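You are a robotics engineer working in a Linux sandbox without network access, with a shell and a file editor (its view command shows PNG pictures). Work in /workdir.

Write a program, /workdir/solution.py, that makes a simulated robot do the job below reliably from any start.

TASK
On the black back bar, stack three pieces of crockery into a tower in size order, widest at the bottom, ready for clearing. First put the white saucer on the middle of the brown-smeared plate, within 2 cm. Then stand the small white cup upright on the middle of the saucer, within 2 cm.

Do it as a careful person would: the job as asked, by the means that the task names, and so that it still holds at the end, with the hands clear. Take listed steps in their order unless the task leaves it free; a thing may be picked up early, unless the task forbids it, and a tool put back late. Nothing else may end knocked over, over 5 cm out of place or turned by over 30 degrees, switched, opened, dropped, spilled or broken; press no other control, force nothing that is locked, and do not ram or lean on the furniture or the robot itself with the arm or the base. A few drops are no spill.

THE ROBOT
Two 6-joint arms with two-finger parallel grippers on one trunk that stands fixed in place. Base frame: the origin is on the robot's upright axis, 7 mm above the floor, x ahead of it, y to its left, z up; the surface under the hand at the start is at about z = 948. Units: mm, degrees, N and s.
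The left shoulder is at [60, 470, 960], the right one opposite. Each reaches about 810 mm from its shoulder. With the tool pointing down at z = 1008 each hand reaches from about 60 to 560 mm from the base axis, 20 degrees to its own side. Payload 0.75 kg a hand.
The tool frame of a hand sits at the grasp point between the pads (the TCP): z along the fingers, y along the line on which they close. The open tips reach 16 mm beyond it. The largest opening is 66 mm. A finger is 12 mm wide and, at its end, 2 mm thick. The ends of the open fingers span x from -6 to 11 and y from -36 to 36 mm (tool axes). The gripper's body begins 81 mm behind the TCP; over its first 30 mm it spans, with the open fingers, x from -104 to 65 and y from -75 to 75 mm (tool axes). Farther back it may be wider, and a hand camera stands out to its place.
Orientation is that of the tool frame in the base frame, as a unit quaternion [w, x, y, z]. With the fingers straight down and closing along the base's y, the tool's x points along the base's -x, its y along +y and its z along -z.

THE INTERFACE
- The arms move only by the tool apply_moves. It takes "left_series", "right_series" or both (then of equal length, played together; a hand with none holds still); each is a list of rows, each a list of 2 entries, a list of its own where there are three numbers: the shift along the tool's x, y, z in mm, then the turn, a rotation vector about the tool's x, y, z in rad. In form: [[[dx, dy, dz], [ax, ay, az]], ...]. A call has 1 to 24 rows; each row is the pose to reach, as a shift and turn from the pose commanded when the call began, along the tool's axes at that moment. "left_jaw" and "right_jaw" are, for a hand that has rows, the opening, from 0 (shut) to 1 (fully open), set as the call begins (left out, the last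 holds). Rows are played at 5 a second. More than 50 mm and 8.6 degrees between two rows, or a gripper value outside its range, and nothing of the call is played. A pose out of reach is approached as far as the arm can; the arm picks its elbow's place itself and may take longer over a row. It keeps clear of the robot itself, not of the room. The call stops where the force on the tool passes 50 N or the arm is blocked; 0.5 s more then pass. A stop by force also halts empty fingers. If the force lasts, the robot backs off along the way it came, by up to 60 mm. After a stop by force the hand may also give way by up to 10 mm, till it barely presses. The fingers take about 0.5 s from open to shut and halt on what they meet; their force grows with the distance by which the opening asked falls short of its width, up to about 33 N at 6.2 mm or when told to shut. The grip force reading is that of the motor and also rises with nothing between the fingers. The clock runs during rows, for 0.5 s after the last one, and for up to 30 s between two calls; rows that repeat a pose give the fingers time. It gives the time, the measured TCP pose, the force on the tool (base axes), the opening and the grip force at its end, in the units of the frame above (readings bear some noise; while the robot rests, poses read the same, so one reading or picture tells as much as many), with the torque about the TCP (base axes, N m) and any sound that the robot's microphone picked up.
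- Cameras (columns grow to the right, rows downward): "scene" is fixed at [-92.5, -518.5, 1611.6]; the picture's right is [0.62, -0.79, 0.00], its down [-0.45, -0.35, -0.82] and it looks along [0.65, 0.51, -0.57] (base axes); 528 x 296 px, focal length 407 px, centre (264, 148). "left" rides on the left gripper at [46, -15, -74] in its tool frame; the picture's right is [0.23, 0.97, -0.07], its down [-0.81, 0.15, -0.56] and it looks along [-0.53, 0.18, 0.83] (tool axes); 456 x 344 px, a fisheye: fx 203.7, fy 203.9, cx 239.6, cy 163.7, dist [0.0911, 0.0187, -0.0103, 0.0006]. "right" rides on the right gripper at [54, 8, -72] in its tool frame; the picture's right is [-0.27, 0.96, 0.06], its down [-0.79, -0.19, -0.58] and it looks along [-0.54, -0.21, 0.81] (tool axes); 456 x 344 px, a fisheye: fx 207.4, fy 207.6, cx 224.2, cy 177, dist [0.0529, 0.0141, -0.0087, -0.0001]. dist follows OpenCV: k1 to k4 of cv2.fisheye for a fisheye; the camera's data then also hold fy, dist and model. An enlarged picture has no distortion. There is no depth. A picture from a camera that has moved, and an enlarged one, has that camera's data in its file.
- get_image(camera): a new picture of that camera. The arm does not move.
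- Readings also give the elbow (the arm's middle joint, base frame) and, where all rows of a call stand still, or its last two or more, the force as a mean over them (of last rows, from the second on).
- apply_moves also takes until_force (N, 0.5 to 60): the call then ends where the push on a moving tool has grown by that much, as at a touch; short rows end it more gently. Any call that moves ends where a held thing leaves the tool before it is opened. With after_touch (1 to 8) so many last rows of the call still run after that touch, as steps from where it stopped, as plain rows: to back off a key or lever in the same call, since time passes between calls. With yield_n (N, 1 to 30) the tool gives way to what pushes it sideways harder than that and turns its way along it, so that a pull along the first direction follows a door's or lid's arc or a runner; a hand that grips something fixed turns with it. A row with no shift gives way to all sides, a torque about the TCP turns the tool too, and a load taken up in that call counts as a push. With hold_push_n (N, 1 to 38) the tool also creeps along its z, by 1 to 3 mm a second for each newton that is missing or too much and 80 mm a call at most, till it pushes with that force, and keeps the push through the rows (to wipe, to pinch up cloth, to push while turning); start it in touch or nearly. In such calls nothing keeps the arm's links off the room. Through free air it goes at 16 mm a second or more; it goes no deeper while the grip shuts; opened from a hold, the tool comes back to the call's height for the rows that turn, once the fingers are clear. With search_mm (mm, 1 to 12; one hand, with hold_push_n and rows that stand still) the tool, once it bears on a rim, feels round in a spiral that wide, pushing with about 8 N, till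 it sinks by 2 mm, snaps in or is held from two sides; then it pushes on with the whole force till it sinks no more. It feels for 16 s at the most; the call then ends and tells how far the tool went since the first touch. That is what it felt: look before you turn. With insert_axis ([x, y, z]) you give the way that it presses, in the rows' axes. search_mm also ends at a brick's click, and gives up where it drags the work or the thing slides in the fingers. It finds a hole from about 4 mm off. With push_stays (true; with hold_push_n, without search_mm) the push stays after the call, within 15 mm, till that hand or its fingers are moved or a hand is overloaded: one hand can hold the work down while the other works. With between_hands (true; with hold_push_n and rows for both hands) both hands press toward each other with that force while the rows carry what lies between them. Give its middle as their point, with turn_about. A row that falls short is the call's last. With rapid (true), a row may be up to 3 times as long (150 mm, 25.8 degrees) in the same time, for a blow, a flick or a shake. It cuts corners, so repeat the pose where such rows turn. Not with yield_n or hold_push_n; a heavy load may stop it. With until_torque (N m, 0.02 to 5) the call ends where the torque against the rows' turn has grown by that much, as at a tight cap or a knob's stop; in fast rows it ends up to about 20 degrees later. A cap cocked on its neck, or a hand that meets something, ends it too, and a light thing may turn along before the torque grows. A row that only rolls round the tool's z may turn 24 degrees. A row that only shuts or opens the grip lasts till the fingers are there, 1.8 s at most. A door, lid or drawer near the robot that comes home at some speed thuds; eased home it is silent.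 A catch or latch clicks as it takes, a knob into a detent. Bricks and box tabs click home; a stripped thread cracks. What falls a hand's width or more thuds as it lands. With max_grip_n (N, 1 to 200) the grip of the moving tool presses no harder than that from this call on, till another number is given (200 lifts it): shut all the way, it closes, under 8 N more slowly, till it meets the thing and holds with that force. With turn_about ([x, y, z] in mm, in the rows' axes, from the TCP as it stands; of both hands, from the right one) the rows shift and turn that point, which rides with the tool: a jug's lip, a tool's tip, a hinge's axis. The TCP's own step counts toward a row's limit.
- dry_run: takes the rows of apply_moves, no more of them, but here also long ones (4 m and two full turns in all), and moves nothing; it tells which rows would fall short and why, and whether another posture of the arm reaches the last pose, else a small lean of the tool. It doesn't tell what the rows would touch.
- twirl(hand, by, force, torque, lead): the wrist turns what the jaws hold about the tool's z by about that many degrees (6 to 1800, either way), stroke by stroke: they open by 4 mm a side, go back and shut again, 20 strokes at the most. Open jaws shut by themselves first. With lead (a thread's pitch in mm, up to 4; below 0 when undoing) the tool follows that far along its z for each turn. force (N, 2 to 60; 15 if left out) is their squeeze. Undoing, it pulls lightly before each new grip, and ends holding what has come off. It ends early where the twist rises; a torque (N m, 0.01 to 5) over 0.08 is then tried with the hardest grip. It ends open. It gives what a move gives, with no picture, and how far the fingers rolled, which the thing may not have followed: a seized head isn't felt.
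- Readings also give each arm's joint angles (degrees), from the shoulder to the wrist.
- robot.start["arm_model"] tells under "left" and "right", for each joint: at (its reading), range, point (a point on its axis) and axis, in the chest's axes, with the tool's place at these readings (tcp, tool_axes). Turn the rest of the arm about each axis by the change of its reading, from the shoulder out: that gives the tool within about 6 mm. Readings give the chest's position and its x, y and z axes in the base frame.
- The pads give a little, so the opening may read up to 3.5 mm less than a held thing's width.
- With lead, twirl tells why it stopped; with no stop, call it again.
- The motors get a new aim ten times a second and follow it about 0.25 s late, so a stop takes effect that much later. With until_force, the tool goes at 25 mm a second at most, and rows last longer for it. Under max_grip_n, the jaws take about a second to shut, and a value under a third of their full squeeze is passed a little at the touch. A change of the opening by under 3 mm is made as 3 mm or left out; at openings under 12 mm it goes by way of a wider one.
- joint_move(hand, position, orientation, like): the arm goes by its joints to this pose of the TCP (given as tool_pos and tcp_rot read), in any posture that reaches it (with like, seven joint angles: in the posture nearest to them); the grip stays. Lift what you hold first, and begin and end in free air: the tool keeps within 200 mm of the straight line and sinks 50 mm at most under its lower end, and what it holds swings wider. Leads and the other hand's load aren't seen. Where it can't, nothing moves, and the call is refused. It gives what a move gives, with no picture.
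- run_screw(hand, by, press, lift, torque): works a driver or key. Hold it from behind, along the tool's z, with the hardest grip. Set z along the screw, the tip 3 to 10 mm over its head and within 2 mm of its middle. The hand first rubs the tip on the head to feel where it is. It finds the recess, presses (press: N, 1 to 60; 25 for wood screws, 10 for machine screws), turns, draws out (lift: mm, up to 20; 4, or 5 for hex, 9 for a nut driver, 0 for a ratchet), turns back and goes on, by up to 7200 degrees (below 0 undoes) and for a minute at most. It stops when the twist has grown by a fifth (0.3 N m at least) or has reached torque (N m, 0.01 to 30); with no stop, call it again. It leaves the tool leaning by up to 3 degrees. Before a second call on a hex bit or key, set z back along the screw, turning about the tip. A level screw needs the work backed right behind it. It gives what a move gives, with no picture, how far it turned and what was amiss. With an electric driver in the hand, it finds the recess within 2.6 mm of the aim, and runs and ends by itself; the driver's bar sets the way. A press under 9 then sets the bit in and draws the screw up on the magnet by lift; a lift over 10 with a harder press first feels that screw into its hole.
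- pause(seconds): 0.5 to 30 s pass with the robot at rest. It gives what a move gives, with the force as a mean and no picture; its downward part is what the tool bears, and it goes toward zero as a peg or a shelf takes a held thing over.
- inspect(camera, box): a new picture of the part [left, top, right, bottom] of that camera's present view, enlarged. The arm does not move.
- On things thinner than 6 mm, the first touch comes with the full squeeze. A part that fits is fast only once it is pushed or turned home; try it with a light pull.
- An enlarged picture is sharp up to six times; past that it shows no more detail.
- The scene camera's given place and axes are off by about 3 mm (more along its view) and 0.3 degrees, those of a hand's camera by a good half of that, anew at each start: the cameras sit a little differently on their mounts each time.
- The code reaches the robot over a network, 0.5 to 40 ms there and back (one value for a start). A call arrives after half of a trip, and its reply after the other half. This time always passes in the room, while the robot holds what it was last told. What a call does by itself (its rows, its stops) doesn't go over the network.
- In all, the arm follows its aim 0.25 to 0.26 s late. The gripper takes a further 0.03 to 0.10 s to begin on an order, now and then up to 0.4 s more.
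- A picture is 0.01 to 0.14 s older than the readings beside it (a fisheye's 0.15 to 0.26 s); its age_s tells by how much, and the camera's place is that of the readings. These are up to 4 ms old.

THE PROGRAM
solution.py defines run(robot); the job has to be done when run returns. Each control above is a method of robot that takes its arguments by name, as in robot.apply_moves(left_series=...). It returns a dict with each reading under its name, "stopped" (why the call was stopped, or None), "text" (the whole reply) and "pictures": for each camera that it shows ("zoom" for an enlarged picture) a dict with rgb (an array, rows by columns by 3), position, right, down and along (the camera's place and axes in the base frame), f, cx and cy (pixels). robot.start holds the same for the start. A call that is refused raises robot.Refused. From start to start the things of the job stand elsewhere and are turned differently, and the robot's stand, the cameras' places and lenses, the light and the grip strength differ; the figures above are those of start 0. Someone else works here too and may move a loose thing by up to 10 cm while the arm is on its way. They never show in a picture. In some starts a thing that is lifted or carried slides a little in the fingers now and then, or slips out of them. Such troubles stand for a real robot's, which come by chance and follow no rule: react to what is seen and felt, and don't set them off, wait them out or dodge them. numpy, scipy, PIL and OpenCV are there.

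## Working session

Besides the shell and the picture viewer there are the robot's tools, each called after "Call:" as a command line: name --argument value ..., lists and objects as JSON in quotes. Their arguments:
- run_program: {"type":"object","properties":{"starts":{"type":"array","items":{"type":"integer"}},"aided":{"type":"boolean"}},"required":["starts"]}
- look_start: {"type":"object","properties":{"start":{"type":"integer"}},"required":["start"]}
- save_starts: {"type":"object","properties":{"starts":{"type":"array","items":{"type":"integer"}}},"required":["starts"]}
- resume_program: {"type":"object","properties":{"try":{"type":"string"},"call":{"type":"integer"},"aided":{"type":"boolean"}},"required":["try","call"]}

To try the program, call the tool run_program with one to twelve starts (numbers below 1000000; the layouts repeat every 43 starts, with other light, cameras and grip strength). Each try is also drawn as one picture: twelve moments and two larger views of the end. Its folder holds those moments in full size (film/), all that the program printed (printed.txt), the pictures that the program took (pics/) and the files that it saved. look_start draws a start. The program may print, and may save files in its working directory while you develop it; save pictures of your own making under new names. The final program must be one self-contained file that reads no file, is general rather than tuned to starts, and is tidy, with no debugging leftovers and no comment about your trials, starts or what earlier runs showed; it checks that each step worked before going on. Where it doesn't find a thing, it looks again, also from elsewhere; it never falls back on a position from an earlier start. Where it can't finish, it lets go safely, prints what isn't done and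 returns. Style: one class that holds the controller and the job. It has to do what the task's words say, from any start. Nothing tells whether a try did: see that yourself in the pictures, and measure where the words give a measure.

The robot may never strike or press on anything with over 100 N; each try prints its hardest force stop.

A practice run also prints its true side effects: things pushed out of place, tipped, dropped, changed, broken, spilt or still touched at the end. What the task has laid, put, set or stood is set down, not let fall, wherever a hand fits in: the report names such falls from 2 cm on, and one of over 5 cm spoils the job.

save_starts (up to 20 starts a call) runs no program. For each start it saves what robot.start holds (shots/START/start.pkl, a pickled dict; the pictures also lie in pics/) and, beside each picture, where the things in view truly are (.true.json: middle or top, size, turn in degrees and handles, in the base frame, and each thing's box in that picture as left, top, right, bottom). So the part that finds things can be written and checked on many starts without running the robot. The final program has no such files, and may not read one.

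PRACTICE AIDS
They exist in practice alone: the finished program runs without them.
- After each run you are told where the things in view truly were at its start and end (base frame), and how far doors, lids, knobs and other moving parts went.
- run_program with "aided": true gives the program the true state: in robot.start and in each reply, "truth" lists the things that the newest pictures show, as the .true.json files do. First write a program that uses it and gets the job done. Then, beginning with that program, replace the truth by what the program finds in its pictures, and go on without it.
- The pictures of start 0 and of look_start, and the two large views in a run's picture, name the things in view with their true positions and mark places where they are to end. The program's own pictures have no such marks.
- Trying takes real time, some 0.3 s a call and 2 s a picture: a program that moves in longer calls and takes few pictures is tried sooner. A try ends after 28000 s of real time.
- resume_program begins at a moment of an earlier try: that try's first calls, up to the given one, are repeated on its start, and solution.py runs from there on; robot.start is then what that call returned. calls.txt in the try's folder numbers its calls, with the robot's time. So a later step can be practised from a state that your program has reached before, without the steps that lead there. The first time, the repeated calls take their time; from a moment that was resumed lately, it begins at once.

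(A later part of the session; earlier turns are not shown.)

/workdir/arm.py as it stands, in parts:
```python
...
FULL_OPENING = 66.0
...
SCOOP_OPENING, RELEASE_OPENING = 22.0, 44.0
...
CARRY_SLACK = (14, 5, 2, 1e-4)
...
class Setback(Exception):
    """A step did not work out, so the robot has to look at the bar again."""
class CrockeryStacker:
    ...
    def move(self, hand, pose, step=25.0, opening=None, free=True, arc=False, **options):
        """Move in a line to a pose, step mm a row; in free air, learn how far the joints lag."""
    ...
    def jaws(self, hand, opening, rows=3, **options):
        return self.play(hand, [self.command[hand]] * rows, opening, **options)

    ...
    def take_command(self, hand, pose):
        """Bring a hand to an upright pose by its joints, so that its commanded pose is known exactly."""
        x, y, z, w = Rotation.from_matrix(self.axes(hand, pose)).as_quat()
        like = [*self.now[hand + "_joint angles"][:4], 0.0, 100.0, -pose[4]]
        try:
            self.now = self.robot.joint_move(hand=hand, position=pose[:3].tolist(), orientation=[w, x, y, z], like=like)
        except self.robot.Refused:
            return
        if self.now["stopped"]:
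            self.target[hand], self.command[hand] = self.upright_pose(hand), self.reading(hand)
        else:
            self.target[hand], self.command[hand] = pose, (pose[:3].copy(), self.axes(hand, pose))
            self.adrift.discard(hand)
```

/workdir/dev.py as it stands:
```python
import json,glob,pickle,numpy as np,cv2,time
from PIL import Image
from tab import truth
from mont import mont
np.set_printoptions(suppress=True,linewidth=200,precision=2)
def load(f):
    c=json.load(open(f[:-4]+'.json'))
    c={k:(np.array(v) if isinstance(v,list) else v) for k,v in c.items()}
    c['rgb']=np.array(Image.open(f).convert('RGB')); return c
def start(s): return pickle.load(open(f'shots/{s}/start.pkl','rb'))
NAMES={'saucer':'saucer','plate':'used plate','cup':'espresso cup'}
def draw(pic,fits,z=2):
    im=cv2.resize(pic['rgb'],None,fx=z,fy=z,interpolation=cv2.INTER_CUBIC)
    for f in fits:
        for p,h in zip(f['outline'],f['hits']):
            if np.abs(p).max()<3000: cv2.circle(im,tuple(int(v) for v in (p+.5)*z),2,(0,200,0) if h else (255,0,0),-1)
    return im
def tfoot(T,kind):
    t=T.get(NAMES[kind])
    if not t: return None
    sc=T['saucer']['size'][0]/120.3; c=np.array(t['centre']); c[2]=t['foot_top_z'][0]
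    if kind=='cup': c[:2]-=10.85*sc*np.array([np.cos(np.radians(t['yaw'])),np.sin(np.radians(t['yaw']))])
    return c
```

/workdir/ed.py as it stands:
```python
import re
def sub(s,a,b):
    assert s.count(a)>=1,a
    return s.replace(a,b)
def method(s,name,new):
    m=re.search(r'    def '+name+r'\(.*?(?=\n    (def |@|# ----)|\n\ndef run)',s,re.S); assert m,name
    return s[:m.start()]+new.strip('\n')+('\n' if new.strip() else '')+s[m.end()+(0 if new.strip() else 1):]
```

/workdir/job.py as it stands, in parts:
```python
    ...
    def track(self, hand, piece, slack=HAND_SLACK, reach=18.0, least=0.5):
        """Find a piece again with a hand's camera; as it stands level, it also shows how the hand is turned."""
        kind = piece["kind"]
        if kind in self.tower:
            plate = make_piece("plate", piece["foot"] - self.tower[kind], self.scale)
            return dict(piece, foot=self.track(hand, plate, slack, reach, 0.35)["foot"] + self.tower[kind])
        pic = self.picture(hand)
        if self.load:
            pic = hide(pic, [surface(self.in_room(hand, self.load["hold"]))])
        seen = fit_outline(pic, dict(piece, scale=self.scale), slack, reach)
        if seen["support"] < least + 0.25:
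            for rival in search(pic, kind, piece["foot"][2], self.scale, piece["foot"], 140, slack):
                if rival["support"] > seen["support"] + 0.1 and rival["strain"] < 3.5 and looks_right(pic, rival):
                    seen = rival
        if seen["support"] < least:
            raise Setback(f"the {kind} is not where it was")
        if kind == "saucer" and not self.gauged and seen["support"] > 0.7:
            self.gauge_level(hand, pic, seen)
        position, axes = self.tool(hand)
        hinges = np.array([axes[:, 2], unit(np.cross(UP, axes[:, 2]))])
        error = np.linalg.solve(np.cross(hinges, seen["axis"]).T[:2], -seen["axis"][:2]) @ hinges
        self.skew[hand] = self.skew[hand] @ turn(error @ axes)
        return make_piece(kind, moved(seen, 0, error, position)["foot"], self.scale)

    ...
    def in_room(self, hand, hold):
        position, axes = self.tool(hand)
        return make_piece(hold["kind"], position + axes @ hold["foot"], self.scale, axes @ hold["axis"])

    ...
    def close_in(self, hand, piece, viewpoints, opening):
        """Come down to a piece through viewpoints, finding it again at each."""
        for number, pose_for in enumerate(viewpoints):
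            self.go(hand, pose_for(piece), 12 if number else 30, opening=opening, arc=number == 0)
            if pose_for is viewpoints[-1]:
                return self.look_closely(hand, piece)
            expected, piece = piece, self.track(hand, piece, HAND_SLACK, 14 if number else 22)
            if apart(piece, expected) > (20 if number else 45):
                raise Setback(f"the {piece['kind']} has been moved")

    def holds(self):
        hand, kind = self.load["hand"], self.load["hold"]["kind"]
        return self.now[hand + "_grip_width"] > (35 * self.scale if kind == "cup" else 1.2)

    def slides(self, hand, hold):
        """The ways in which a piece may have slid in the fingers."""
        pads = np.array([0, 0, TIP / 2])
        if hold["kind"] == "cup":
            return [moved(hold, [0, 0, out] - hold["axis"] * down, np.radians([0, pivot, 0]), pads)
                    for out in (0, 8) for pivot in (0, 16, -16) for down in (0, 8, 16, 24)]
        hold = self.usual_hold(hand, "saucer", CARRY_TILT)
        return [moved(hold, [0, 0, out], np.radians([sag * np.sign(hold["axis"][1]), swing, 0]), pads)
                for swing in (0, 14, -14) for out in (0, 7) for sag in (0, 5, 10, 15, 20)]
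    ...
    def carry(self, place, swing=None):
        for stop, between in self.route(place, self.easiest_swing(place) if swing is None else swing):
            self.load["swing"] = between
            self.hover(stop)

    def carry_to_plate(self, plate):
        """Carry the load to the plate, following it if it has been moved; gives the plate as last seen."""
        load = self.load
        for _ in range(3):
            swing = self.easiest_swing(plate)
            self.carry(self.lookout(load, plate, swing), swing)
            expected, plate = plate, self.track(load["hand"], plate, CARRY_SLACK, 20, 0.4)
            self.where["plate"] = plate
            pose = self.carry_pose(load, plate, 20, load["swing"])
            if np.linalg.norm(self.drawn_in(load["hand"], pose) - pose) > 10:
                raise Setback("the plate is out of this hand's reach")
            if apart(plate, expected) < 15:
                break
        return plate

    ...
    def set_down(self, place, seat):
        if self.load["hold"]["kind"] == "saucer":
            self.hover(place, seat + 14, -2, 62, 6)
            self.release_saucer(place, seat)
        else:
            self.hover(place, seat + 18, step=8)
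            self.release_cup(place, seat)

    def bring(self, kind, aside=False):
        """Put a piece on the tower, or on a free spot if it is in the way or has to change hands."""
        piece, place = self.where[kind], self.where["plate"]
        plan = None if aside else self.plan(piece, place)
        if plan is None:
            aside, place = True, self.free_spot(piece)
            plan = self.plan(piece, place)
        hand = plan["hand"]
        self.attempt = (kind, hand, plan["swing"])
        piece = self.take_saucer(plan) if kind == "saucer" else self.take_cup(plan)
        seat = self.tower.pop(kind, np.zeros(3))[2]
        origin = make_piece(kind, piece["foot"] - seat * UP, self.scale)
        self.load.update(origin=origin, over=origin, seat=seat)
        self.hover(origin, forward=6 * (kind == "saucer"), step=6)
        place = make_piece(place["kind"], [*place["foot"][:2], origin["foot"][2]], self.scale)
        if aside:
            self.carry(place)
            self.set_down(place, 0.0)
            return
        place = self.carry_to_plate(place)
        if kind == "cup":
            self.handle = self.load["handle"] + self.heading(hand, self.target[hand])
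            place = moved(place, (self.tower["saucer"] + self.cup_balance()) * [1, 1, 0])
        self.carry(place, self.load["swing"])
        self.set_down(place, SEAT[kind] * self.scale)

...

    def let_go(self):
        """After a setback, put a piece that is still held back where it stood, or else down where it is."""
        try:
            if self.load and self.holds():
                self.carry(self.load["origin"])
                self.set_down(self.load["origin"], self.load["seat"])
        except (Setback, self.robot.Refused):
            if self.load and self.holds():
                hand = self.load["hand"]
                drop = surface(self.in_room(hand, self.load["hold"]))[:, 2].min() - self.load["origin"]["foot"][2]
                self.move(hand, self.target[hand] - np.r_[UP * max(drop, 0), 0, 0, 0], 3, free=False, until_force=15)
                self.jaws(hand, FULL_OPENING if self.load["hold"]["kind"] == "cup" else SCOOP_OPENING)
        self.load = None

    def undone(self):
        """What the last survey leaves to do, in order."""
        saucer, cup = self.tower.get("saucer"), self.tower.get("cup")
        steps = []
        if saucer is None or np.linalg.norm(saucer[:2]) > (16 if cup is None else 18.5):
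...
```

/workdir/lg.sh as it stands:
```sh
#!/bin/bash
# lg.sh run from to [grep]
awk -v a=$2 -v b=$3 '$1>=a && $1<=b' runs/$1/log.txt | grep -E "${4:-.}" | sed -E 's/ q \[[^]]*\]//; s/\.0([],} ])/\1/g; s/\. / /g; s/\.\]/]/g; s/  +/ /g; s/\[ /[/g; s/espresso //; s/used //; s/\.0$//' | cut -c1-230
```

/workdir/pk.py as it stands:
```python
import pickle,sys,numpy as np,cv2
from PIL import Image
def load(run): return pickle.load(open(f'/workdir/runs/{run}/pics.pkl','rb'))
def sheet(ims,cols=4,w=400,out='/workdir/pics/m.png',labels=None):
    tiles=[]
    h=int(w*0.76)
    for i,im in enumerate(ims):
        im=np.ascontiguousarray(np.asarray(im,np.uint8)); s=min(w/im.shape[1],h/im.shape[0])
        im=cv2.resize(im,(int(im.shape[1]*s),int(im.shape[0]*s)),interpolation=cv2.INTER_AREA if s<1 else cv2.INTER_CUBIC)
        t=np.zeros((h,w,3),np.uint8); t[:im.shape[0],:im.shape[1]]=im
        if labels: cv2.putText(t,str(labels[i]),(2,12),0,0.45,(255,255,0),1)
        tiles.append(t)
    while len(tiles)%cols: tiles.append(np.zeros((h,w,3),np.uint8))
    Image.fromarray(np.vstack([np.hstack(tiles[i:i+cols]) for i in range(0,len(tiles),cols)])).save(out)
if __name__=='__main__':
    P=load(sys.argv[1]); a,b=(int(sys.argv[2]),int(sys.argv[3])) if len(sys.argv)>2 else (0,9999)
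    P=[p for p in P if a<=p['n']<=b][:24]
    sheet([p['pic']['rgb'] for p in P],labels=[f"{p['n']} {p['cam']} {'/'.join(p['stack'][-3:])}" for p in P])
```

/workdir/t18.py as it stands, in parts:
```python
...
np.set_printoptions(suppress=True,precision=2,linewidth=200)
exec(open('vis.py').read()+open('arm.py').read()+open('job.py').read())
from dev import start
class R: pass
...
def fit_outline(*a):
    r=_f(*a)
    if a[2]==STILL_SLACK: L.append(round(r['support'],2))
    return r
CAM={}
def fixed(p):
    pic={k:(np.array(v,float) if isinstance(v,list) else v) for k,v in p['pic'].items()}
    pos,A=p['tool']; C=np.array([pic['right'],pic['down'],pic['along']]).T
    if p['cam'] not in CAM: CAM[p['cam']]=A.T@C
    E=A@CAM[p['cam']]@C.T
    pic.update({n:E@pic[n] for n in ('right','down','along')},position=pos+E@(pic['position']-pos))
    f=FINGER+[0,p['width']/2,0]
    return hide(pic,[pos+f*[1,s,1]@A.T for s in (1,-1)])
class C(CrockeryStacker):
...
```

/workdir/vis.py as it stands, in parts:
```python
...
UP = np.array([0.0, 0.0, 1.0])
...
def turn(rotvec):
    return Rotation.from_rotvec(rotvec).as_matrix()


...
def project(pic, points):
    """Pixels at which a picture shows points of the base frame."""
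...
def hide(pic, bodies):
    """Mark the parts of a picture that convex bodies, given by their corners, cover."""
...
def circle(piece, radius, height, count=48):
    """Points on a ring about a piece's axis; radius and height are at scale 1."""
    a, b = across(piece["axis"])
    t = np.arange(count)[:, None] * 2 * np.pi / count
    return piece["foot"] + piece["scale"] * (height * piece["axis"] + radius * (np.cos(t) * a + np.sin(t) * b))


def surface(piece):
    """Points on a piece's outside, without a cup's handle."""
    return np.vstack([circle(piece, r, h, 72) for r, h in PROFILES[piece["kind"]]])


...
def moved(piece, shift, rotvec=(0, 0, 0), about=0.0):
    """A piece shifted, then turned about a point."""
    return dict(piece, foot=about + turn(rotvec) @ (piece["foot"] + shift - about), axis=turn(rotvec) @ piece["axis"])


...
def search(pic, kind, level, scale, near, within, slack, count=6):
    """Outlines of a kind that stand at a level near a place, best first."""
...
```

View /workdir/pics/m.png

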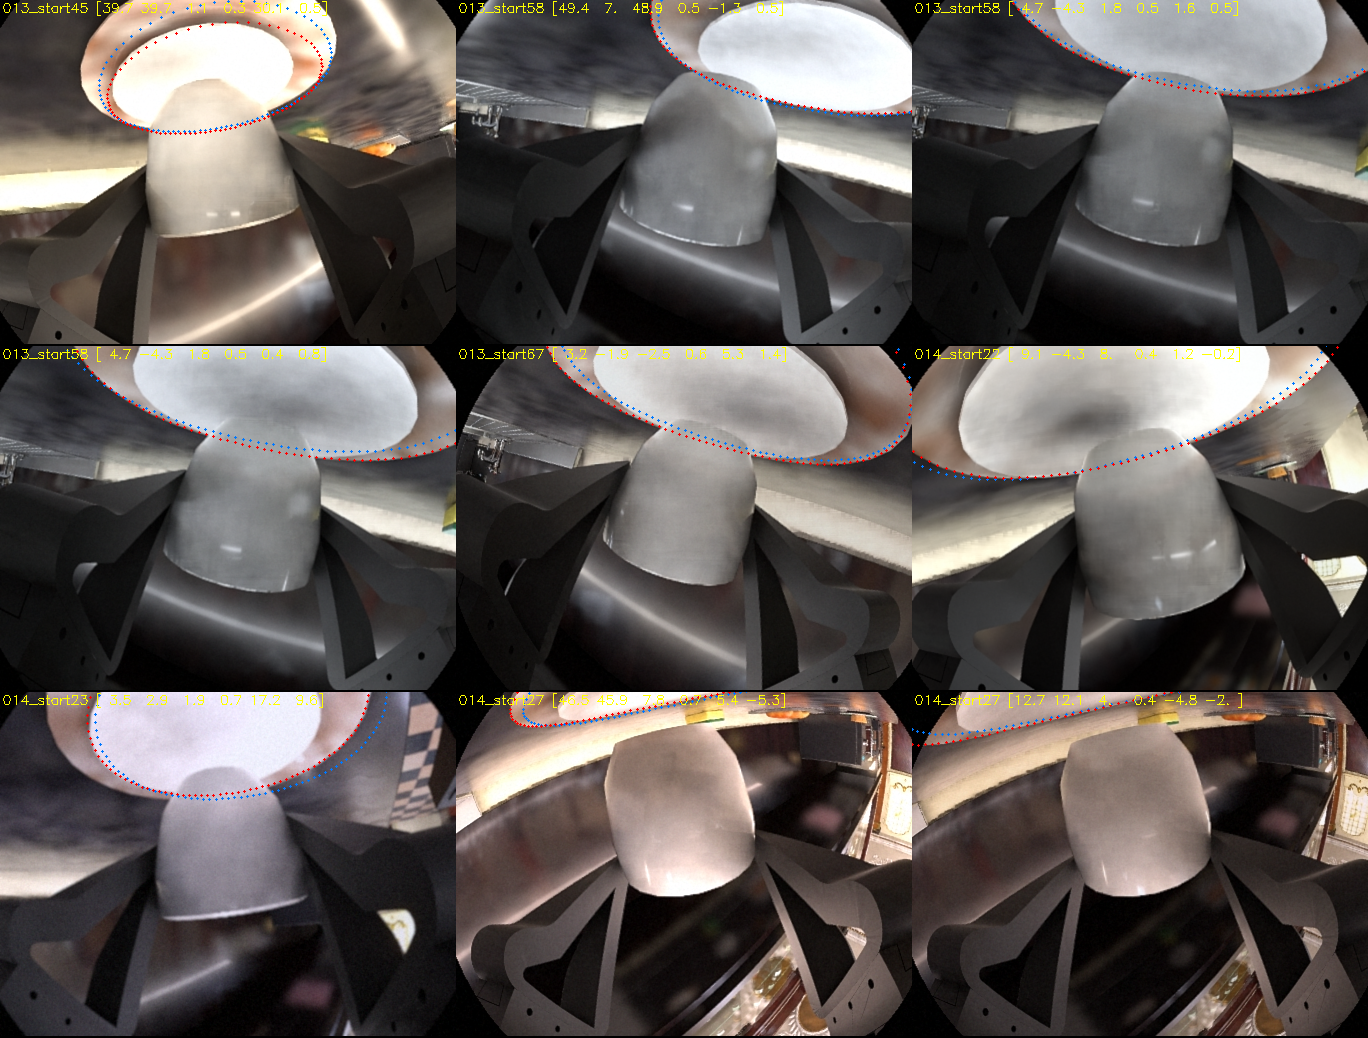

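```bash
cd /workdir && python3 - <<'E'
from ed import *
s=open('job.py').read()
s=sub(s,'''            if self.now["stopped"]:
                raise Setback(f"the {hand} hand was stopped")
''','''            if self.now["stopped"]:
                raise Setback(f"the {hand} hand " + ("lost its load" if self.slipped() else "was stopped"))
''')
s=method(s,'holds','''
    def holds(self):
        """Whether the fingers are kept apart by a load."""
        if self.load is None:
            return False
        hand, kind = self.load["hand"], self.load["hold"]["kind"]
        return self.now[hand + "_grip_width"] > (35 * self.scale if kind == "cup" else 1.2)

    def slipped(self):
        """Whether the last move ended because the load slipped out of the fingers."""
        return "left the tool" in (self.now.get("stopped") or "")
''')
s=method(s,'let_go','''
    def let_go(self):
        """After a setback, put a piece that is still held back where it stood, or else down where it is."""
        load = self.load
        try:
            if self.holds() and not self.slipped():
                self.carry(load["origin"])
                self.set_down(load["origin"], load["seat"])
        except (Setback, self.robot.Refused):
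            if self.holds() and not self.slipped():
                pose = self.target[load["hand"]].copy()
                lowest = surface(self.in_room(load["hand"], load["hold"]))[:, 2].min()
                pose[2] -= max(lowest - load["origin"]["foot"][2], 0)
                self.move(load["hand"], pose, 3, free=False, until_force=15)
        if self.holds():
            self.jaws(load["hand"], FULL_OPENING if load["hold"]["kind"] == "cup" else SCOOP_OPENING)
        self.load = None
''')
open('job.py','w').write(s)
E
cat vis.py arm.py job.py dbg.py > solution.py; python3 -c "import solution"
```

```text
(no output)
```

Call:
run_program --starts '[4309,4310,4311,4312,4313,4314,4315,4316,4317,4318,4319,4320]'

```text
start 4309: the program ran to its end; ended at 145 s after 133 calls; force stops 0; side effects: none; picture: runs/026_start4309/film.png
truly, at the start (base frame, mm): saucer middle [384.0, 420.0, 884.0], turned -22.0 degrees; used plate top [443.0, 208.0, 885.0], turned -164.0 degrees; espresso cup middle [437.0, -74.0, 904.0], turned 21.0 degrees; used plate middle [443.0, 208.0, 885.0], turned 16.0 degrees; sponge middle [642.0, 510.0, 894.0]; sausage roll middle [595.0, 650.0, 898.0], turned 12.0 degrees; roll drawer middle [399.0, 159.0, 747.0], slid to 0.0 (shut 0.0, open 342.0); sausage roll middle [578.0, 731.0, 898.0], turned 12.0 degrees; savoury tray middle [578.0, 731.0, 884.0], turned 12.0 degrees; chicken pie middle [333.0, 809.0, 903.0], turned -11.0 degrees
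truly, at the end (base frame, mm): saucer middle [440.0, 207.0, 891.0], turned -8.0 degrees; used plate top [443.0, 208.0, 885.0], turned -164.0 degrees; espresso cup middle [449.0, 205.0, 917.0], turned 25.0 degrees; used plate middle [443.0, 208.0, 885.0], turned 16.0 degrees; chicken pie middle [333.0, 809.0, 903.0], turned -11.0 degrees; pie plate middle [333.0, 809.0, 885.0], turned -11.0 degrees; sausage roll middle [595.0, 650.0, 898.0], turned 12.0 degrees; sponge middle [642.0, 510.0, 894.0]
truly, parts that move: roll drawer slides from 0 (shut) to 342 (open) mm: 0 at the start, 0 to 0 on the way, 0 at the end

start 4310: the program ran to its end; ended at 151 s after 127 calls; force stops 0; side effects: none; picture: runs/026_start4310/film.png
truly, at the start (base frame, mm): saucer middle [360.0, 278.0, 930.0], turned 167.0 degrees; used plate top [486.0, -51.0, 931.0], turned 74.0 degrees; espresso cup middle [509.0, -288.0, 951.0], turned 23.0 degrees; used plate middle [486.0, -51.0, 931.0], turned -106.0 degrees; roll drawer middle [420.0, 110.0, 785.0], slid to 61.0 (shut 0.0, open 362.0)
truly, at the end (base frame, mm): saucer middle [487.0, -53.0, 937.0], turned 155.0 degrees; used plate top [486.0, -53.0, 931.0], turned 74.0 degrees; espresso cup middle [495.0, -49.0, 965.0], turned 34.0 degrees; spare till roll middle [399.0, 366.0, 771.0], turned 5.0 degrees; chicken pie middle [402.0, 810.0, 949.0], turned 5.0 degrees; pie plate middle [402.0, 810.0, 931.0], turned 5.0 degrees; spare till roll middle [407.0, 285.0, 771.0], turned 5.0 degrees
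truly, parts that move: roll drawer slides from 0 (shut) to 362 (open) mm: 61 at the start, 61 to 61 on the way, 61 at the end
Looking again: the cup has been moved.

start 4311: the program ran to its end; ended at 171 s after 144 calls; force stops 0; side effects: none; picture: runs/026_start4311/film.png
truly, at the start (base frame, mm): saucer middle [501.0, 322.0, 882.0], turned 35.0 degrees; used plate top [414.0, 17.0, 883.0], turned 168.0 degrees; espresso cup middle [585.0, 17.0, 902.0], turned 2.0 degrees; used plate middle [414.0, 17.0, 883.0], turned -12.0 degrees; roll drawer middle [388.0, 173.0, 745.0], slid to 27.0 (shut 0.0, open 342.0)
truly, at the end (base frame, mm): saucer middle [417.0, 15.0, 889.0], turned 0.0 degrees; used plate top [412.0, 19.0, 883.0], turned 168.0 degrees; espresso cup middle [420.0, 19.0, 915.0], turned 12.0 degrees
truly, parts that move: roll drawer slides from 0 (shut) to 342 (open) mm: 27 at the start, 27 to 27 on the way, 27 at the end
Looking again: the cup has been moved.

start 4312: the program ran to its end; ended at 148 s after 128 calls; force stops 0; side effects: none; picture: runs/026_start4312/film.png
truly, at the start (base frame, mm): saucer middle [419.0, 352.0, 841.0], turned -101.0 degrees; used plate top [457.0, 47.0, 841.0], turned -31.0 degrees; espresso cup middle [535.0, -210.0, 859.0], turned 8.0 degrees; used plate middle [457.0, 47.0, 842.0], turned 149.0 degrees; roll drawer middle [459.0, 145.0, 709.0], slid to 0.0 (shut 0.0, open 330.0)
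truly, at the end (base frame, mm): saucer middle [457.0, 54.0, 847.0], turned -123.0 degrees; used plate top [458.0, 49.0, 841.0], turned -33.0 degrees; espresso cup middle [465.0, 58.0, 872.0], turned 32.0 degrees
truly, parts that move: roll drawer slides from 0 (shut) to 330 (open) mm: 0 at the start, 0 to 0 on the way, 0 at the end

start 4313: the program ran to its end; ended at 157 s after 134 calls; force stops 0; side effects: none; picture: runs/026_start4313/film.png
truly, at the start (base frame, mm): saucer middle [292.0, 129.0, 853.0], turned -130.0 degrees; used plate top [324.0, -109.0, 854.0], turned -8.0 degrees; espresso cup middle [497.0, -187.0, 872.0], turned 17.0 degrees; used plate middle [324.0, -109.0, 854.0], turned 172.0 degrees; roll drawer middle [375.0, 55.0, 720.0], slid to 0.0 (shut 0.0, open 331.0); sponge middle [649.0, 143.0, 862.0]
truly, at the end (base frame, mm): saucer middle [325.0, -109.0, 859.0], turned -141.0 degrees; used plate top [323.0, -108.0, 854.0], turned -8.0 degrees; espresso cup middle [331.0, -102.0, 884.0], turned 38.0 degrees
truly, parts that move: roll drawer slides from 0 (shut) to 331 (open) mm: 0 at the start, 0 to 0 on the way, 0 at the end
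Looking again: the cup is not where it was.

start 4314: the program ran to its end; ended at 138 s after 126 calls; force stops 0; side effects: none; picture: runs/026_start4314/film.png
truly, at the start (base frame, mm): saucer middle [468.0, 522.0, 982.0], turned 61.0 degrees; used plate top [573.0, 250.0, 983.0], turned -101.0 degrees; espresso cup middle [394.0, 76.0, 1003.0], turned -15.0 degrees; used plate middle [573.0, 250.0, 983.0], turned 79.0 degrees; roll drawer middle [471.0, 383.0, 830.0], slid to 53.1 (shut 0.0, open 379.0)
truly, at the end (base frame, mm): saucer middle [581.0, 248.0, 989.0], turned 28.0 degrees; used plate top [574.0, 250.0, 983.0], turned -101.0 degrees; espresso cup middle [591.0, 251.0, 1018.0], turned 15.0 degrees
truly, parts that move: roll drawer slides from 0 (shut) to 379 (open) mm: 53.1 at the start, 53.1 to 53.1 on the way, 53.1 at the end

start 4315: the program ran to its end; ended at 171 s after 142 calls; force stops 0; side effects: none; picture: runs/026_start4315/film.png
truly, at the start (base frame, mm): saucer middle [524.0, 419.0, 946.0], turned -12.0 degrees; used plate top [526.0, 230.0, 947.0], turned -106.0 degrees; espresso cup middle [530.0, -114.0, 967.0], turned -19.0 degrees; used plate middle [526.0, 230.0, 947.0], turned 74.0 degrees; roll drawer middle [433.0, 127.0, 797.0], slid to 31.7 (shut 0.0, open 371.0)
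truly, at the end (base frame, mm): saucer middle [529.0, 229.0, 953.0], turned -39.0 degrees; used plate top [527.0, 230.0, 947.0], turned -106.0 degrees; espresso cup middle [538.0, 230.0, 981.0], turned 4.0 degrees; used plate middle [527.0, 230.0, 947.0], turned 74.0 degrees
truly, parts that move: roll drawer slides from 0 (shut) to 371 (open) mm: 31.7 at the start, 31.7 to 31.7 on the way, 31.7 at the end
Looking again: the saucer has been moved.

start 4316: the program ran to its end; ended at 167 s after 139 calls; force stops 0; side effects: none; picture: runs/026_start4316/film.png
truly, at the start (base frame, mm): saucer middle [559.0, 148.0, 935.0], turned 78.0 degrees; used plate top [486.0, -60.0, 936.0], turned 33.0 degrees; espresso cup middle [706.0, -292.0, 955.0], turned 10.0 degrees; used plate middle [486.0, -60.0, 936.0], turned -147.0 degrees; chicken pie middle [500.0, 861.0, 954.0], turned -2.0 degrees; pie plate middle [500.0, 861.0, 936.0], turned -2.0 degrees
truly, at the end (base frame, mm): saucer middle [487.0, -66.0, 942.0], turned 60.0 degrees; used plate top [486.0, -60.0, 936.0], turned 33.0 degrees; espresso cup middle [493.0, -60.0, 970.0], turned 37.0 degrees
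truly, parts that move: roll drawer slides from 0 (shut) to 364 (open) mm: 0 at the start, 0 to 0 on the way, 0 at the end
Looking again: the cup has been moved.

start 4317: the program ran to its end; ended at 389 s after 337 calls; force stops 0; side effects: none; picture: runs/026_start4317/film.png
truly, at the start (base frame, mm): saucer middle [432.0, -81.0, 889.0], turned -31.0 degrees; used plate top [490.0, -265.0, 889.0], turned 89.0 degrees; espresso cup middle [615.0, -417.0, 908.0], turned 6.0 degrees; chicken pie middle [508.0, 540.0, 907.0], turned -16.0 degrees; pie plate middle [508.0, 540.0, 890.0], turned -16.0 degrees; used plate middle [490.0, -265.0, 890.0], turned -91.0 degrees
truly, at the end (base frame, mm): saucer middle [503.0, -258.0, 895.0], turned -53.0 degrees; used plate top [491.0, -264.0, 889.0], turned 89.0 degrees; espresso cup middle [513.0, -254.0, 921.0], turned 27.0 degrees; chicken pie middle [508.0, 540.0, 907.0], turned -16.0 degrees; pie plate middle [508.0, 540.0, 890.0], turned -16.0 degrees
truly, parts that move: roll drawer slides from 0 (shut) to 343 (open) mm: 0 at the start, 0 to 0 on the way, 0 at the end
Looking again: the plate is not where it was.
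Looking again: the plate is not where it was.
Looking again: the saucer has been moved.
Looking again: the plate is not where it was.

start 4318: the program ran to its end; ended at 203 s after 168 calls; force stops 0; side effects: none; picture: runs/026_start4318/film.png
truly, at the start (base frame, mm): saucer middle [603.0, 350.0, 984.0], turned 101.0 degrees; used plate top [489.0, 98.0, 985.0], turned 166.0 degrees; espresso cup middle [615.0, -133.0, 1005.0], turned -11.0 degrees
truly, at the end (base frame, mm): saucer middle [489.0, 89.0, 991.0], turned 77.0 degrees; espresso cup middle [499.0, 94.0, 1020.0], turned 18.0 degrees
truly, parts that move: roll drawer slides from 0 (shut) to 379 (open) mm: 0 at the start, 0 to 0 on the way, 0 at the end
Looking again: the saucer sagged in the fingers and was put down for a new grip.

start 4319: the program ran to its end; ended at 135 s after 116 calls; force stops 0; side effects: none; picture: runs/026_start4319/film.png
truly, at the start (base frame, mm): saucer middle [440.0, 110.0, 840.0], turned -56.0 degrees; used plate top [421.0, -76.0, 841.0], turned -77.0 degrees; espresso cup middle [573.0, -191.0, 858.0], turned -10.0 degrees; used plate middle [421.0, -76.0, 841.0], turned 103.0 degrees; roll drawer middle [429.0, 121.0, 709.0], slid to 0.0 (shut 0.0, open 328.0); sponge middle [685.0, 249.0, 849.0]
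truly, at the end (base frame, mm): saucer middle [425.0, -77.0, 846.0], turned -71.0 degrees; used plate top [419.0, -73.0, 841.0], turned -77.0 degrees; espresso cup middle [435.0, -76.0, 871.0], turned 11.0 degrees; chicken pie middle [347.0, 749.0, 857.0], turned 6.0 degrees; pie plate middle [347.0, 749.0, 841.0], turned 6.0 degrees
truly, parts that move: roll drawer slides from 0 (shut) to 328 (open) mm: 0 at the start, 0 to 0 on the way, 0 at the end

start 4320: the program ran to its end; ended at 159 s after 131 calls; force stops 0; side effects: none; picture: runs/026_start4320/film.png
truly, at the start (base frame, mm): saucer middle [399.0, 245.0, 866.0], turned 129.0 degrees; used plate top [481.0, 1.0, 867.0], turned 52.0 degrees; espresso cup middle [342.0, -176.0, 886.0], turned -15.0 degrees; used plate middle [481.0, 1.0, 867.0], turned -128.0 degrees; roll drawer middle [428.0, 93.0, 731.0], slid to 49.4 (shut 0.0, open 339.0); sponge middle [648.0, 243.0, 876.0]
truly, at the end (base frame, mm): saucer middle [483.0, -2.0, 873.0], turned 116.0 degrees; used plate top [480.0, 2.0, 867.0], turned 52.0 degrees; espresso cup middle [494.0, 0.0, 899.0], turned 6.0 degrees
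truly, parts that move: roll drawer slides from 0 (shut) to 339 (open) mm: 49.4 at the start, 49.4 to 49.4 on the way, 49.4 at the end
Looking again: the cup is not where it was.
```

```bash
cd /workdir; ./lg.sh 026_start4317 0 340 'PRINT|TEXT|SURVEY|PLAN|SLID|track'; python3 - <<'E'
from t18 import *
ims=[];lab=[]
r=R(); r.start=start(0); c=C(r)
for p in pk.load('026_start4317'):
    if 'tool' in p and not p['zoom']: pic=fixed(p)
    if 'carry_to_plate' in p['stack'] and 'track' in p['stack']:
        c.p=p; c.scale=p['scale']; g=dict(p['guess'],scale=p['scale']); pic=hide(pic,[surface(c.in_room(0,p['hold']))]); s=fit_outline(pic,g,CARRY_SLACK,20)
        im=np.ascontiguousarray(pic['rgb']).copy(); im[pic['hidden']>0,1]//=2
        for q,col in ((g,(0,120,255)),(s,(255,0,0))):
            for u,v in project(pic,circle(q,84.8,14.4,90)): cv2.circle(im,(int(u),int(v)),1,col,-1)
        ims+=[im]; lab+=[f"{p['n']} {s['support']:.2f}"]
pk.sheet(ims,3,456,labels=lab)
E
```

```text
9 SURVEY level 875.9 scale 0.941 handle 5 {'plate': [496, -253, 876], 'cup': [612, -407, 875], 'saucer': [436, -68, 876]} {}
9 PLAN saucer {'hand': 'right', 'tilt': 65, 'swing': 0, 'effort': 0}
12 track saucer [448.8 -93.7 871.4] skew [-2.6 -0 -1.3] sup 1
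14 track saucer [446 -94.5 872.1] skew [-3 0 -0.8] sup 1
16 track close saucer [445.8 -94.4 872 ] [0 0]
39 PRINT Looking again: the plate is not where it was.
72 SURVEY level 873.2 scale 0.944 handle 5 {'plate': [498, -251, 873], 'cup': [614, -406, 872], 'saucer': [436, -58, 873]} {}
72 PLAN saucer {'hand': 'right', 'tilt': 65, 'swing': 0, 'effort': 12}
75 track saucer [448.7 -87 871.8] skew [-2.5 0 -1.8] sup 0.2
77 track saucer [443.8 -85.8 871.3] skew [-2.9 0 -1.1] sup 1
79 track close saucer [444.3 -85.7 871.5] [0 0]
101 PRINT Looking again: the plate is not where it was.
134 SURVEY level 873.2 scale 0.944 handle 5 {'plate': [498, -251, 873], 'cup': [614, -406, 872], 'saucer': [435, -49, 873]} {}
134 PLAN saucer {'hand': 'right', 'tilt': 65, 'swing': 22, 'effort': 17.6}
137 track saucer [437.8 -64.2 881.9] skew [0.9 -0 -3.2] sup 0.95
139 track saucer [379 -55.5 885 ] skew [1.4 -0 -3.1] sup 0.08
139 PRINT Looking again: the saucer has been moved.
147 SURVEY level 873.2 scale 0.944 handle 5 {'plate': [498, -251, 873], 'cup': [614, -406, 872], 'saucer': [349, -36, 873]} {}
147 PLAN saucer {'hand': 'right', 'tilt': 65, 'swing': 0, 'effort': 24}
150 track saucer [362.1 -63.1 871.5] skew [-2.9 -0 -1.1] sup 0.2
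152 track saucer [355 -60.7 871.8] skew [-3 0 -0.9] sup 0.97
154 track close saucer [362.8 -65.3 871.8] [0 0]
167 hold [5.6 1.2 62.3] [-0.04 0.97 -0.23] 1 SLID
182 PRINT Looking again: the plate is not where it was.
219 SURVEY level 873.2 scale 0.944 handle 5 {'plate': [498, -251, 873], 'cup': [614, -406, 872], 'saucer': [349, -31, 873]} {}
219 PLAN saucer {'hand': 'right', 'tilt': 65, 'swing': 40, 'effort': 24.8}
221 track saucer [350.3 -44.8 887.6] skew [2.5 0 -2.3] sup 0.95
223 track saucer [353.9 -44.2 889.8] skew [3.2 -0 -1.7] sup 0.96
225 track close saucer [357 -42.3 890.5] [0 0]
252 track plate [513.9 -270 891.9] skew [3.3 0 -2.1] sup 0.53
255 track plate [513.5 -270.4 892.2] skew [3.5 -0 -2.2] sup 0.66
282 SURVEY level 873.2 scale 0.944 handle 5 {'plate': [498, -251, 873], 'cup': [614, -406, 872], 'saucer': [511, -245, 880]} {'saucer': [12, 6, 7]}
282 PLAN cup {'hand': 'right', 'tilt': 50, 'swing': 0, 'effort': 2}
284 track cup [605.3 -421.9 871.8] skew [-0 -0.5 -2.1] sup 0.97
286 track cup [608.7 -428.6 871.3] skew [-0 -0.4 -1.6] sup 1
288 track close cup [611 -432.6 872.7] [0 0]
310 track plate [503.9 -276.6 873.7] skew [-0.1 -2.7 -0.9] sup 1
313 track plate [504.7 -277.4 874 ] skew [-0.1 -3 -1.2] sup 1
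337 SURVEY level 873.2 scale 0.944 handle 25 {'plate': [498, -251, 873], 'saucer': [510, -245, 880], 'cup': [511, -245, 886]} {'saucer': [12, 5, 7], 'cup': [13, 6, 13]}
```

View /workdir/pics/m.png

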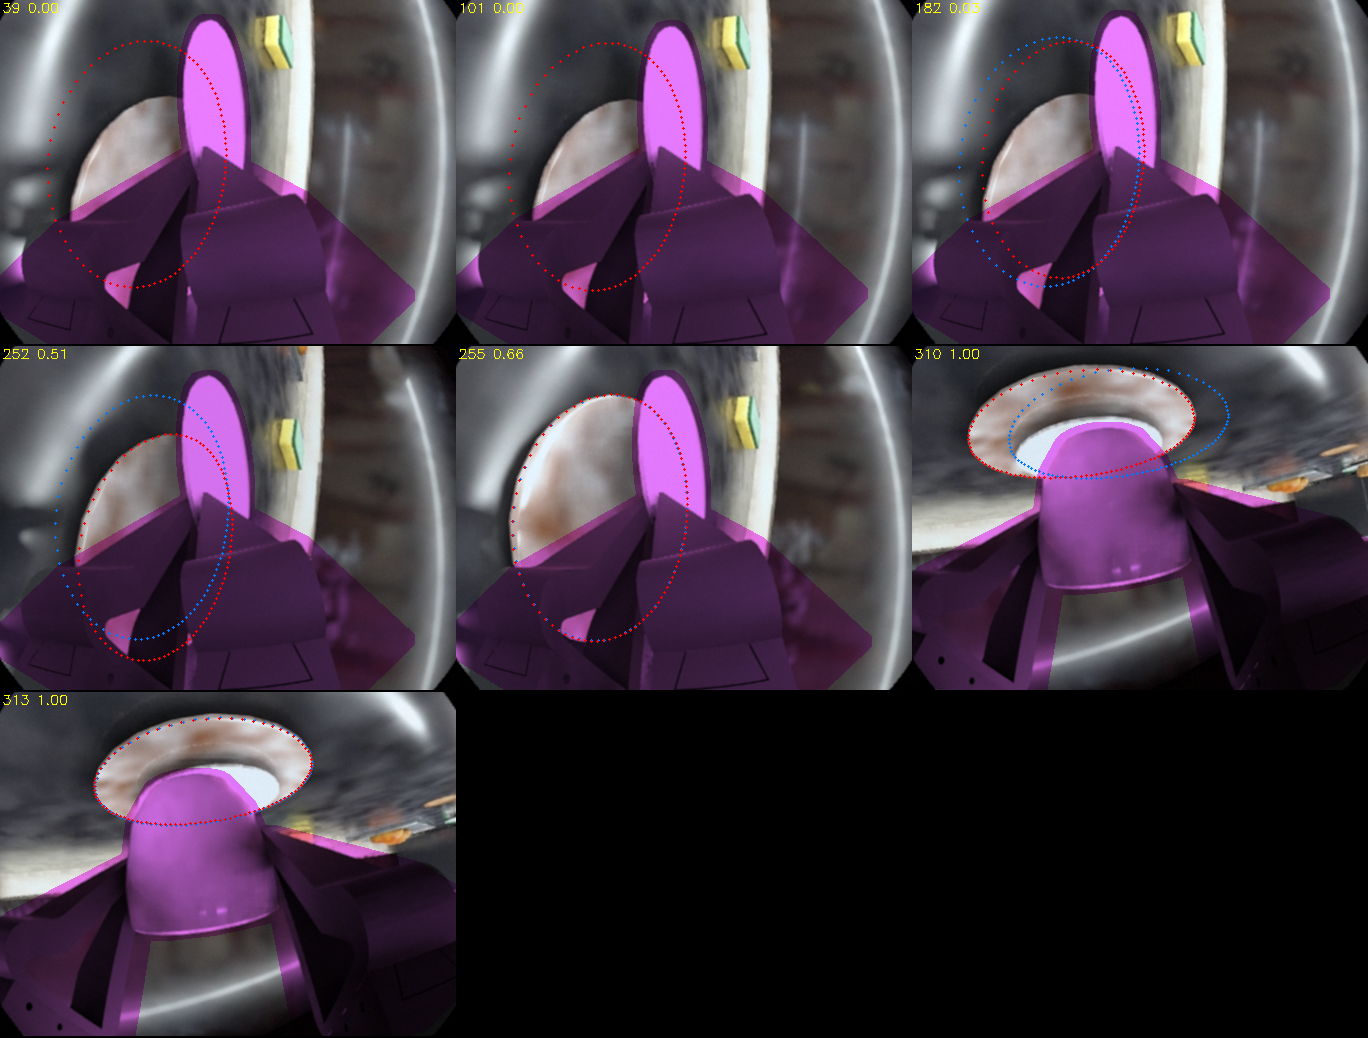

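```bash
cd /workdir && cat > t33.py <<'E'
import glob,re,numpy as np
np.set_printoptions(suppress=True,precision=1,linewidth=200)
num=lambda s:np.array([float(x) for x in re.findall(r'-?[\d.]+',s)])
A=[]
for f in sorted(glob.glob('runs/01[3-9]_start*/log.txt')+glob.glob('runs/02*_start*/log.txt')):
    off=None
    for l in open(f):
        if 'SURVEY' in l: W=eval(l[l.index('{'):l.index('}')+1])
        if 'track close' in l:
            k=l.split()[3]; off=num(l.split(k)[1])[:2]-W[k][:2]
        if 'track plate' in l and off is not None:
            A.append([k=='cup',*off,*(num(l.split('plate')[1])[:2]-W['plate'][:2]),float(l.split()[-1])]); off=None
A=np.array(A); print(len(A))
for k in (0,1):
    B=A[A[:,0]==k]
    for g in (0,.6,.8,1): print(k,g,np.percentile(np.linalg.norm(B[:,3:5]-g*B[:,1:3],axis=1),[50,90,97,100]))
print(A[np.linalg.norm(A[:,3:5]-A[:,1:3],axis=1)>16])
E
python3 t33.py
```

```text
119
0 0 [11.1 23.5 26.3 31.2]
0 0.6 [ 6.2 11.6 15.9 16.5]
0 0.8 [ 4.7  9.5 12.9 13.8]
0 1 [ 3.9  8.8 11.2 13.5]
1 0 [10.8 26.7 32.2 68. ]
1 0.6 [ 5.  12.1 17.2 66.3]
1 0.8 [ 4.1  9.5 17.9 65.9]
1 1 [ 4.4  8.3 15.8 65.4]
[[  1.    5.5 -26.5   4.9  -0.4   1. ]
 [  1.   -0.8  -8.3  60.7 -30.6   0.2]]
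```

```bash
cd /workdir && python3 - <<'E'
from ed import *
s=open('job.py').read()
s=sub(s,'''        seat = self.tower.pop(kind, np.zeros(3))[2]
''','''        # The hand's readings and the scene camera disagree by about as much at the other pieces as at this one.
        offset = (piece["foot"] - self.where[kind]["foot"]) * [1, 1, 0]
        self.where = {name: moved(other, offset) for name, other in self.where.items()}
        seat = self.tower.pop(kind, np.zeros(3))[2]
''')
s=sub(s,'[*place["foot"][:2], origin["foot"][2]]','[*(place["foot"] + offset)[:2], origin["foot"][2]]')
s=sub(s,'''        if seen["support"] < least + 0.25:
            for rival in search(pic, kind, piece["foot"][2], self.scale, piece["foot"], 140, slack):
                if rival''','''        if seen["support"] < max(least + 0.25, 0.6):
            rivals = [fit_outline(pic, moved(guess, turn(UP * angle) @ [reach, 0, 0]), slack, reach)
                      for angle in np.radians(range(0, 360, 60))]
            for rival in rivals + search(pic, kind, piece["foot"][2], self.scale, piece["foot"], 140, slack):
                if rival''')
s=sub(s,'''        seen = fit_outline(pic, dict(piece, scale=self.scale), slack, reach)
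''','''        guess = dict(piece, scale=self.scale)
        seen = fit_outline(pic, guess, slack, reach)
''')
s=sub(s,'plate, CARRY_SLACK, 20, 0.4)','plate, CARRY_SLACK, 20, 0.33)')
s=sub(s,'(20 if number else 45):','(20 if number else 45) + 3 * len(self.failures):')
open('job.py','w').write(s)
E
sed -i "s/open('vis.py')/open('vis_v4.py')/" t9.py; python3 t26.py 014 019 021 | cut -c1-130
cat > t34.py <<'E'
from t18 import *
rng=np.random.default_rng(1); A=[]
for run in sorted(sum([glob.glob('runs/'+a+'*') for a in sys.argv[1:]],[])):
    r=R(); r.start=start(0); c=C(r); CAM.clear(); c.gauged=True
    for p in pk.load(os.path.basename(run)):
        if 'tool' in p and not p['zoom']: fixed(p)
        if 'carry_to_plate' in p['stack'] and 'track' in p['stack']:
            c.p=p; c.scale=p['scale']; c.load=dict(hand=p['cam'],hold=p['hold']); o=[]
            for sh in (0,18,30,80):
                a=rng.uniform(0,7); g=moved(p['guess'],sh*np.array([np.cos(a),np.sin(a),0]))
                try: o.append(c.track(p['cam'],g,CARRY_SLACK,20,.33)['foot'][:2])
                except Setback: o.append(np.full(2,np.nan))
            e=np.linalg.norm(np.array(o)-o[0],axis=1); A.append(e)
            if not e.max()<6: print(run,p['n'],p['hold']['kind'],o[0]-p['guess']['foot'][:2],e)
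print(len(A))
E
python3 t34.py 026 019
```

```text
014_21 r sc 1.022 true 1.033 hold 63.9 err 0.6 9.3 last 64.0 | hover 1.1 0.9 | final 1.3 2.9
014_22 l sc 1.013 true 1.008 hold 65.4 err 1.1 -5.8 last 65.0 | hover 5.1 -1.6 | final 8.9 -3.3
014_23 l sc 0.917 true 0.917 hold 59.0 err -3.9 0.4 last 59.1 | hover 3.3 -2.5 | final 3.4 -1.1
014_25 l sc 0.911 true 0.925 hold 57.7 err -4.3 0.9 last 57.7 | hover 0.6 -0.8 | final 3.2 -2.6
014_27 l sc 1.002 true 1.008 hold 62.0 err -4.3 3.1 last 62.2 | hover 5.3 0.8 | final 3.5 2.0
014_28 l sc 1.014 true 1.025 hold 62.5 err -4.2 -4.0 last 62.5 | hover 6.5 3.3 | final 5.7 1.2
014_29 r sc 0.982 true 0.992 hold 63.2 err 3.6 -4.2 last 63.2 | hover -2.8 -0.5 | final 8.0 -0.6
014_30 l sc 0.894 true 0.900 hold 57.6 err -1.4 1.7 last 57.7 | hover 2.8 -0.6 | final 8.6 -0.4
014_32 l sc 0.925 true 0.933 hold 57.6 err 2.9 -3.4 last 57.7 | hover -2.0 2.3 | final 6.5 1.7
014_43 r sc 1.007 true 1.025 hold 62.7 err 2.0 2.2 last 62.7 | hover -1.7 1.0 | final 6.8 1.8
014_44 r sc 0.987 true 1.008 hold 62.1 err 1.4 2.6 last 61.9 | hover 3.6 -0.4 | final 2.8 0.3
014_57 l sc 1.030 true 1.042 hold 70.8 err 6.0 9.0 last 70.6 | hover -6.3 0.6 | final -11.5 6.2
019_17 r sc 0.945 true 0.942 hold 61.4 err 5.6 -8.6 last 61.4 | hover 0.9 -0.4 | final 8.7 -2.5
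019_38 l sc 0.973 true 0.992 hold 62.5 err -1.6 -1.2 last 62.6 | hover 3.6 -0.0 | final 9.1 -1.1
019_48 l sc 1.017 true 1.033 hold 67.0 err 1.9 -1.6 last 66.9 | hover -3.8 -1.9 | final -5.7 -4.5
019_49 l sc 0.895 true 0.900 hold 55.3 err -8.5 -3.0 last 55.5 | hover 7.8 -0.4 | final 12.8 -0.9
019_50 r sc 0.990 true 0.992 hold 64.1 err 2.0 7.3 last 64.2 | hover -3.8 1.6 | final 9.8 1.3
019_53 l sc 0.979 true 0.992 hold 61.6 err -2.5 -1.9 last 61.7 | hover 0.0 0.0 | final -3.4 -2.3
019_54 l sc 0.942 true 0.942 hold 60.8 err -2.4 -0.8 last 60.9 | hover 5.0 0.1 | final 6.4 -0.1
019_55 l sc 0.889 true 0.908 hold 58.9 err -0.0 0.5 last 59.1 | hover -1.8 1.4 | final -2.2 0.1
019_59 l sc 0.995 true 1.000 hold 63.8 err -0.9 2.9 last 63.9 | hover -0.6 0.8 | final -12.6 1.5
019_61 l sc 1.047 true 1.042 hold 65.9 err 2.3 -1.8 last 67.0 | hover 0.4 3.6 | final 9.9 0.9
019_62 l sc 0.891 true 0.900 hold 56.0 err -2.1 -0.7 last 56.0 | hover 1.4 -0.3 | final -0.3 -1.4
019_76 l sc 0.925 true 0.925 hold 62.9 err 2.2 4.2 last 63.0 | hover -0.6 -3.5 | final 6.7 -0.4
021_4301 r sc 0.996 true 1.008 hold 62.4 err -1.3 1.8 last 62.6 | hover 3.0 -1.1 | final 10.0 -0.3
021_4306 l sc 0.886 true 0.900 hold 57.1 err -4.8 -4.4 last 57.7 | hover 5.0 -0.5 | final 5.1 -3.4
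runs/019_start49 117 cup [-8.65 15.18] [0.   0.01 8.95 0.18]
runs/026_start4311 122 cup [4.37 3.52] [ 0.   22.76 16.47  1.95]
runs/026_start4317 39 saucer [nan nan] [nan nan nan nan]
runs/026_start4317 101 saucer [nan nan] [nan nan nan nan]
runs/026_start4317 182 saucer [nan nan] [nan nan nan nan]
runs/026_start4317 252 saucer [ 16.13 -18.37] [0.   0.19  nan  nan]
63
```

```bash
cd /workdir && python3 - <<'E'
from ed import *
s=open('job.py').read()
s=sub(s,'< max(least + 0.25, 0.6):','< 0.8:')
open('job.py','w').write(s)
E
time python3 t34.py 026 019 014; cat vis.py arm.py job.py dbg.py > solution.py
```

```text
runs/014_start27 120 cup [ 3.52 18.63] [ 0.    8.35  1.42 26.26]
runs/014_start32 51 saucer [13.26 16.72] [0.   0.29  nan  nan]
runs/026_start4311 119 cup [-28.15  19.3 ] [0.   4.73 8.53 4.43]
runs/026_start4311 122 cup [4.37 3.52] [ 0.    2.39 33.63 67.07]
runs/026_start4317 39 saucer [nan nan] [nan nan nan nan]
runs/026_start4317 101 saucer [nan nan] [nan nan nan nan]
runs/026_start4317 182 saucer [nan nan] [nan nan nan nan]
runs/026_start4317 252 saucer [ 16.13 -18.37] [ 0. nan nan nan]
95
real	2m34.048s
user	2m32.690s
sys	0m0.829s
```

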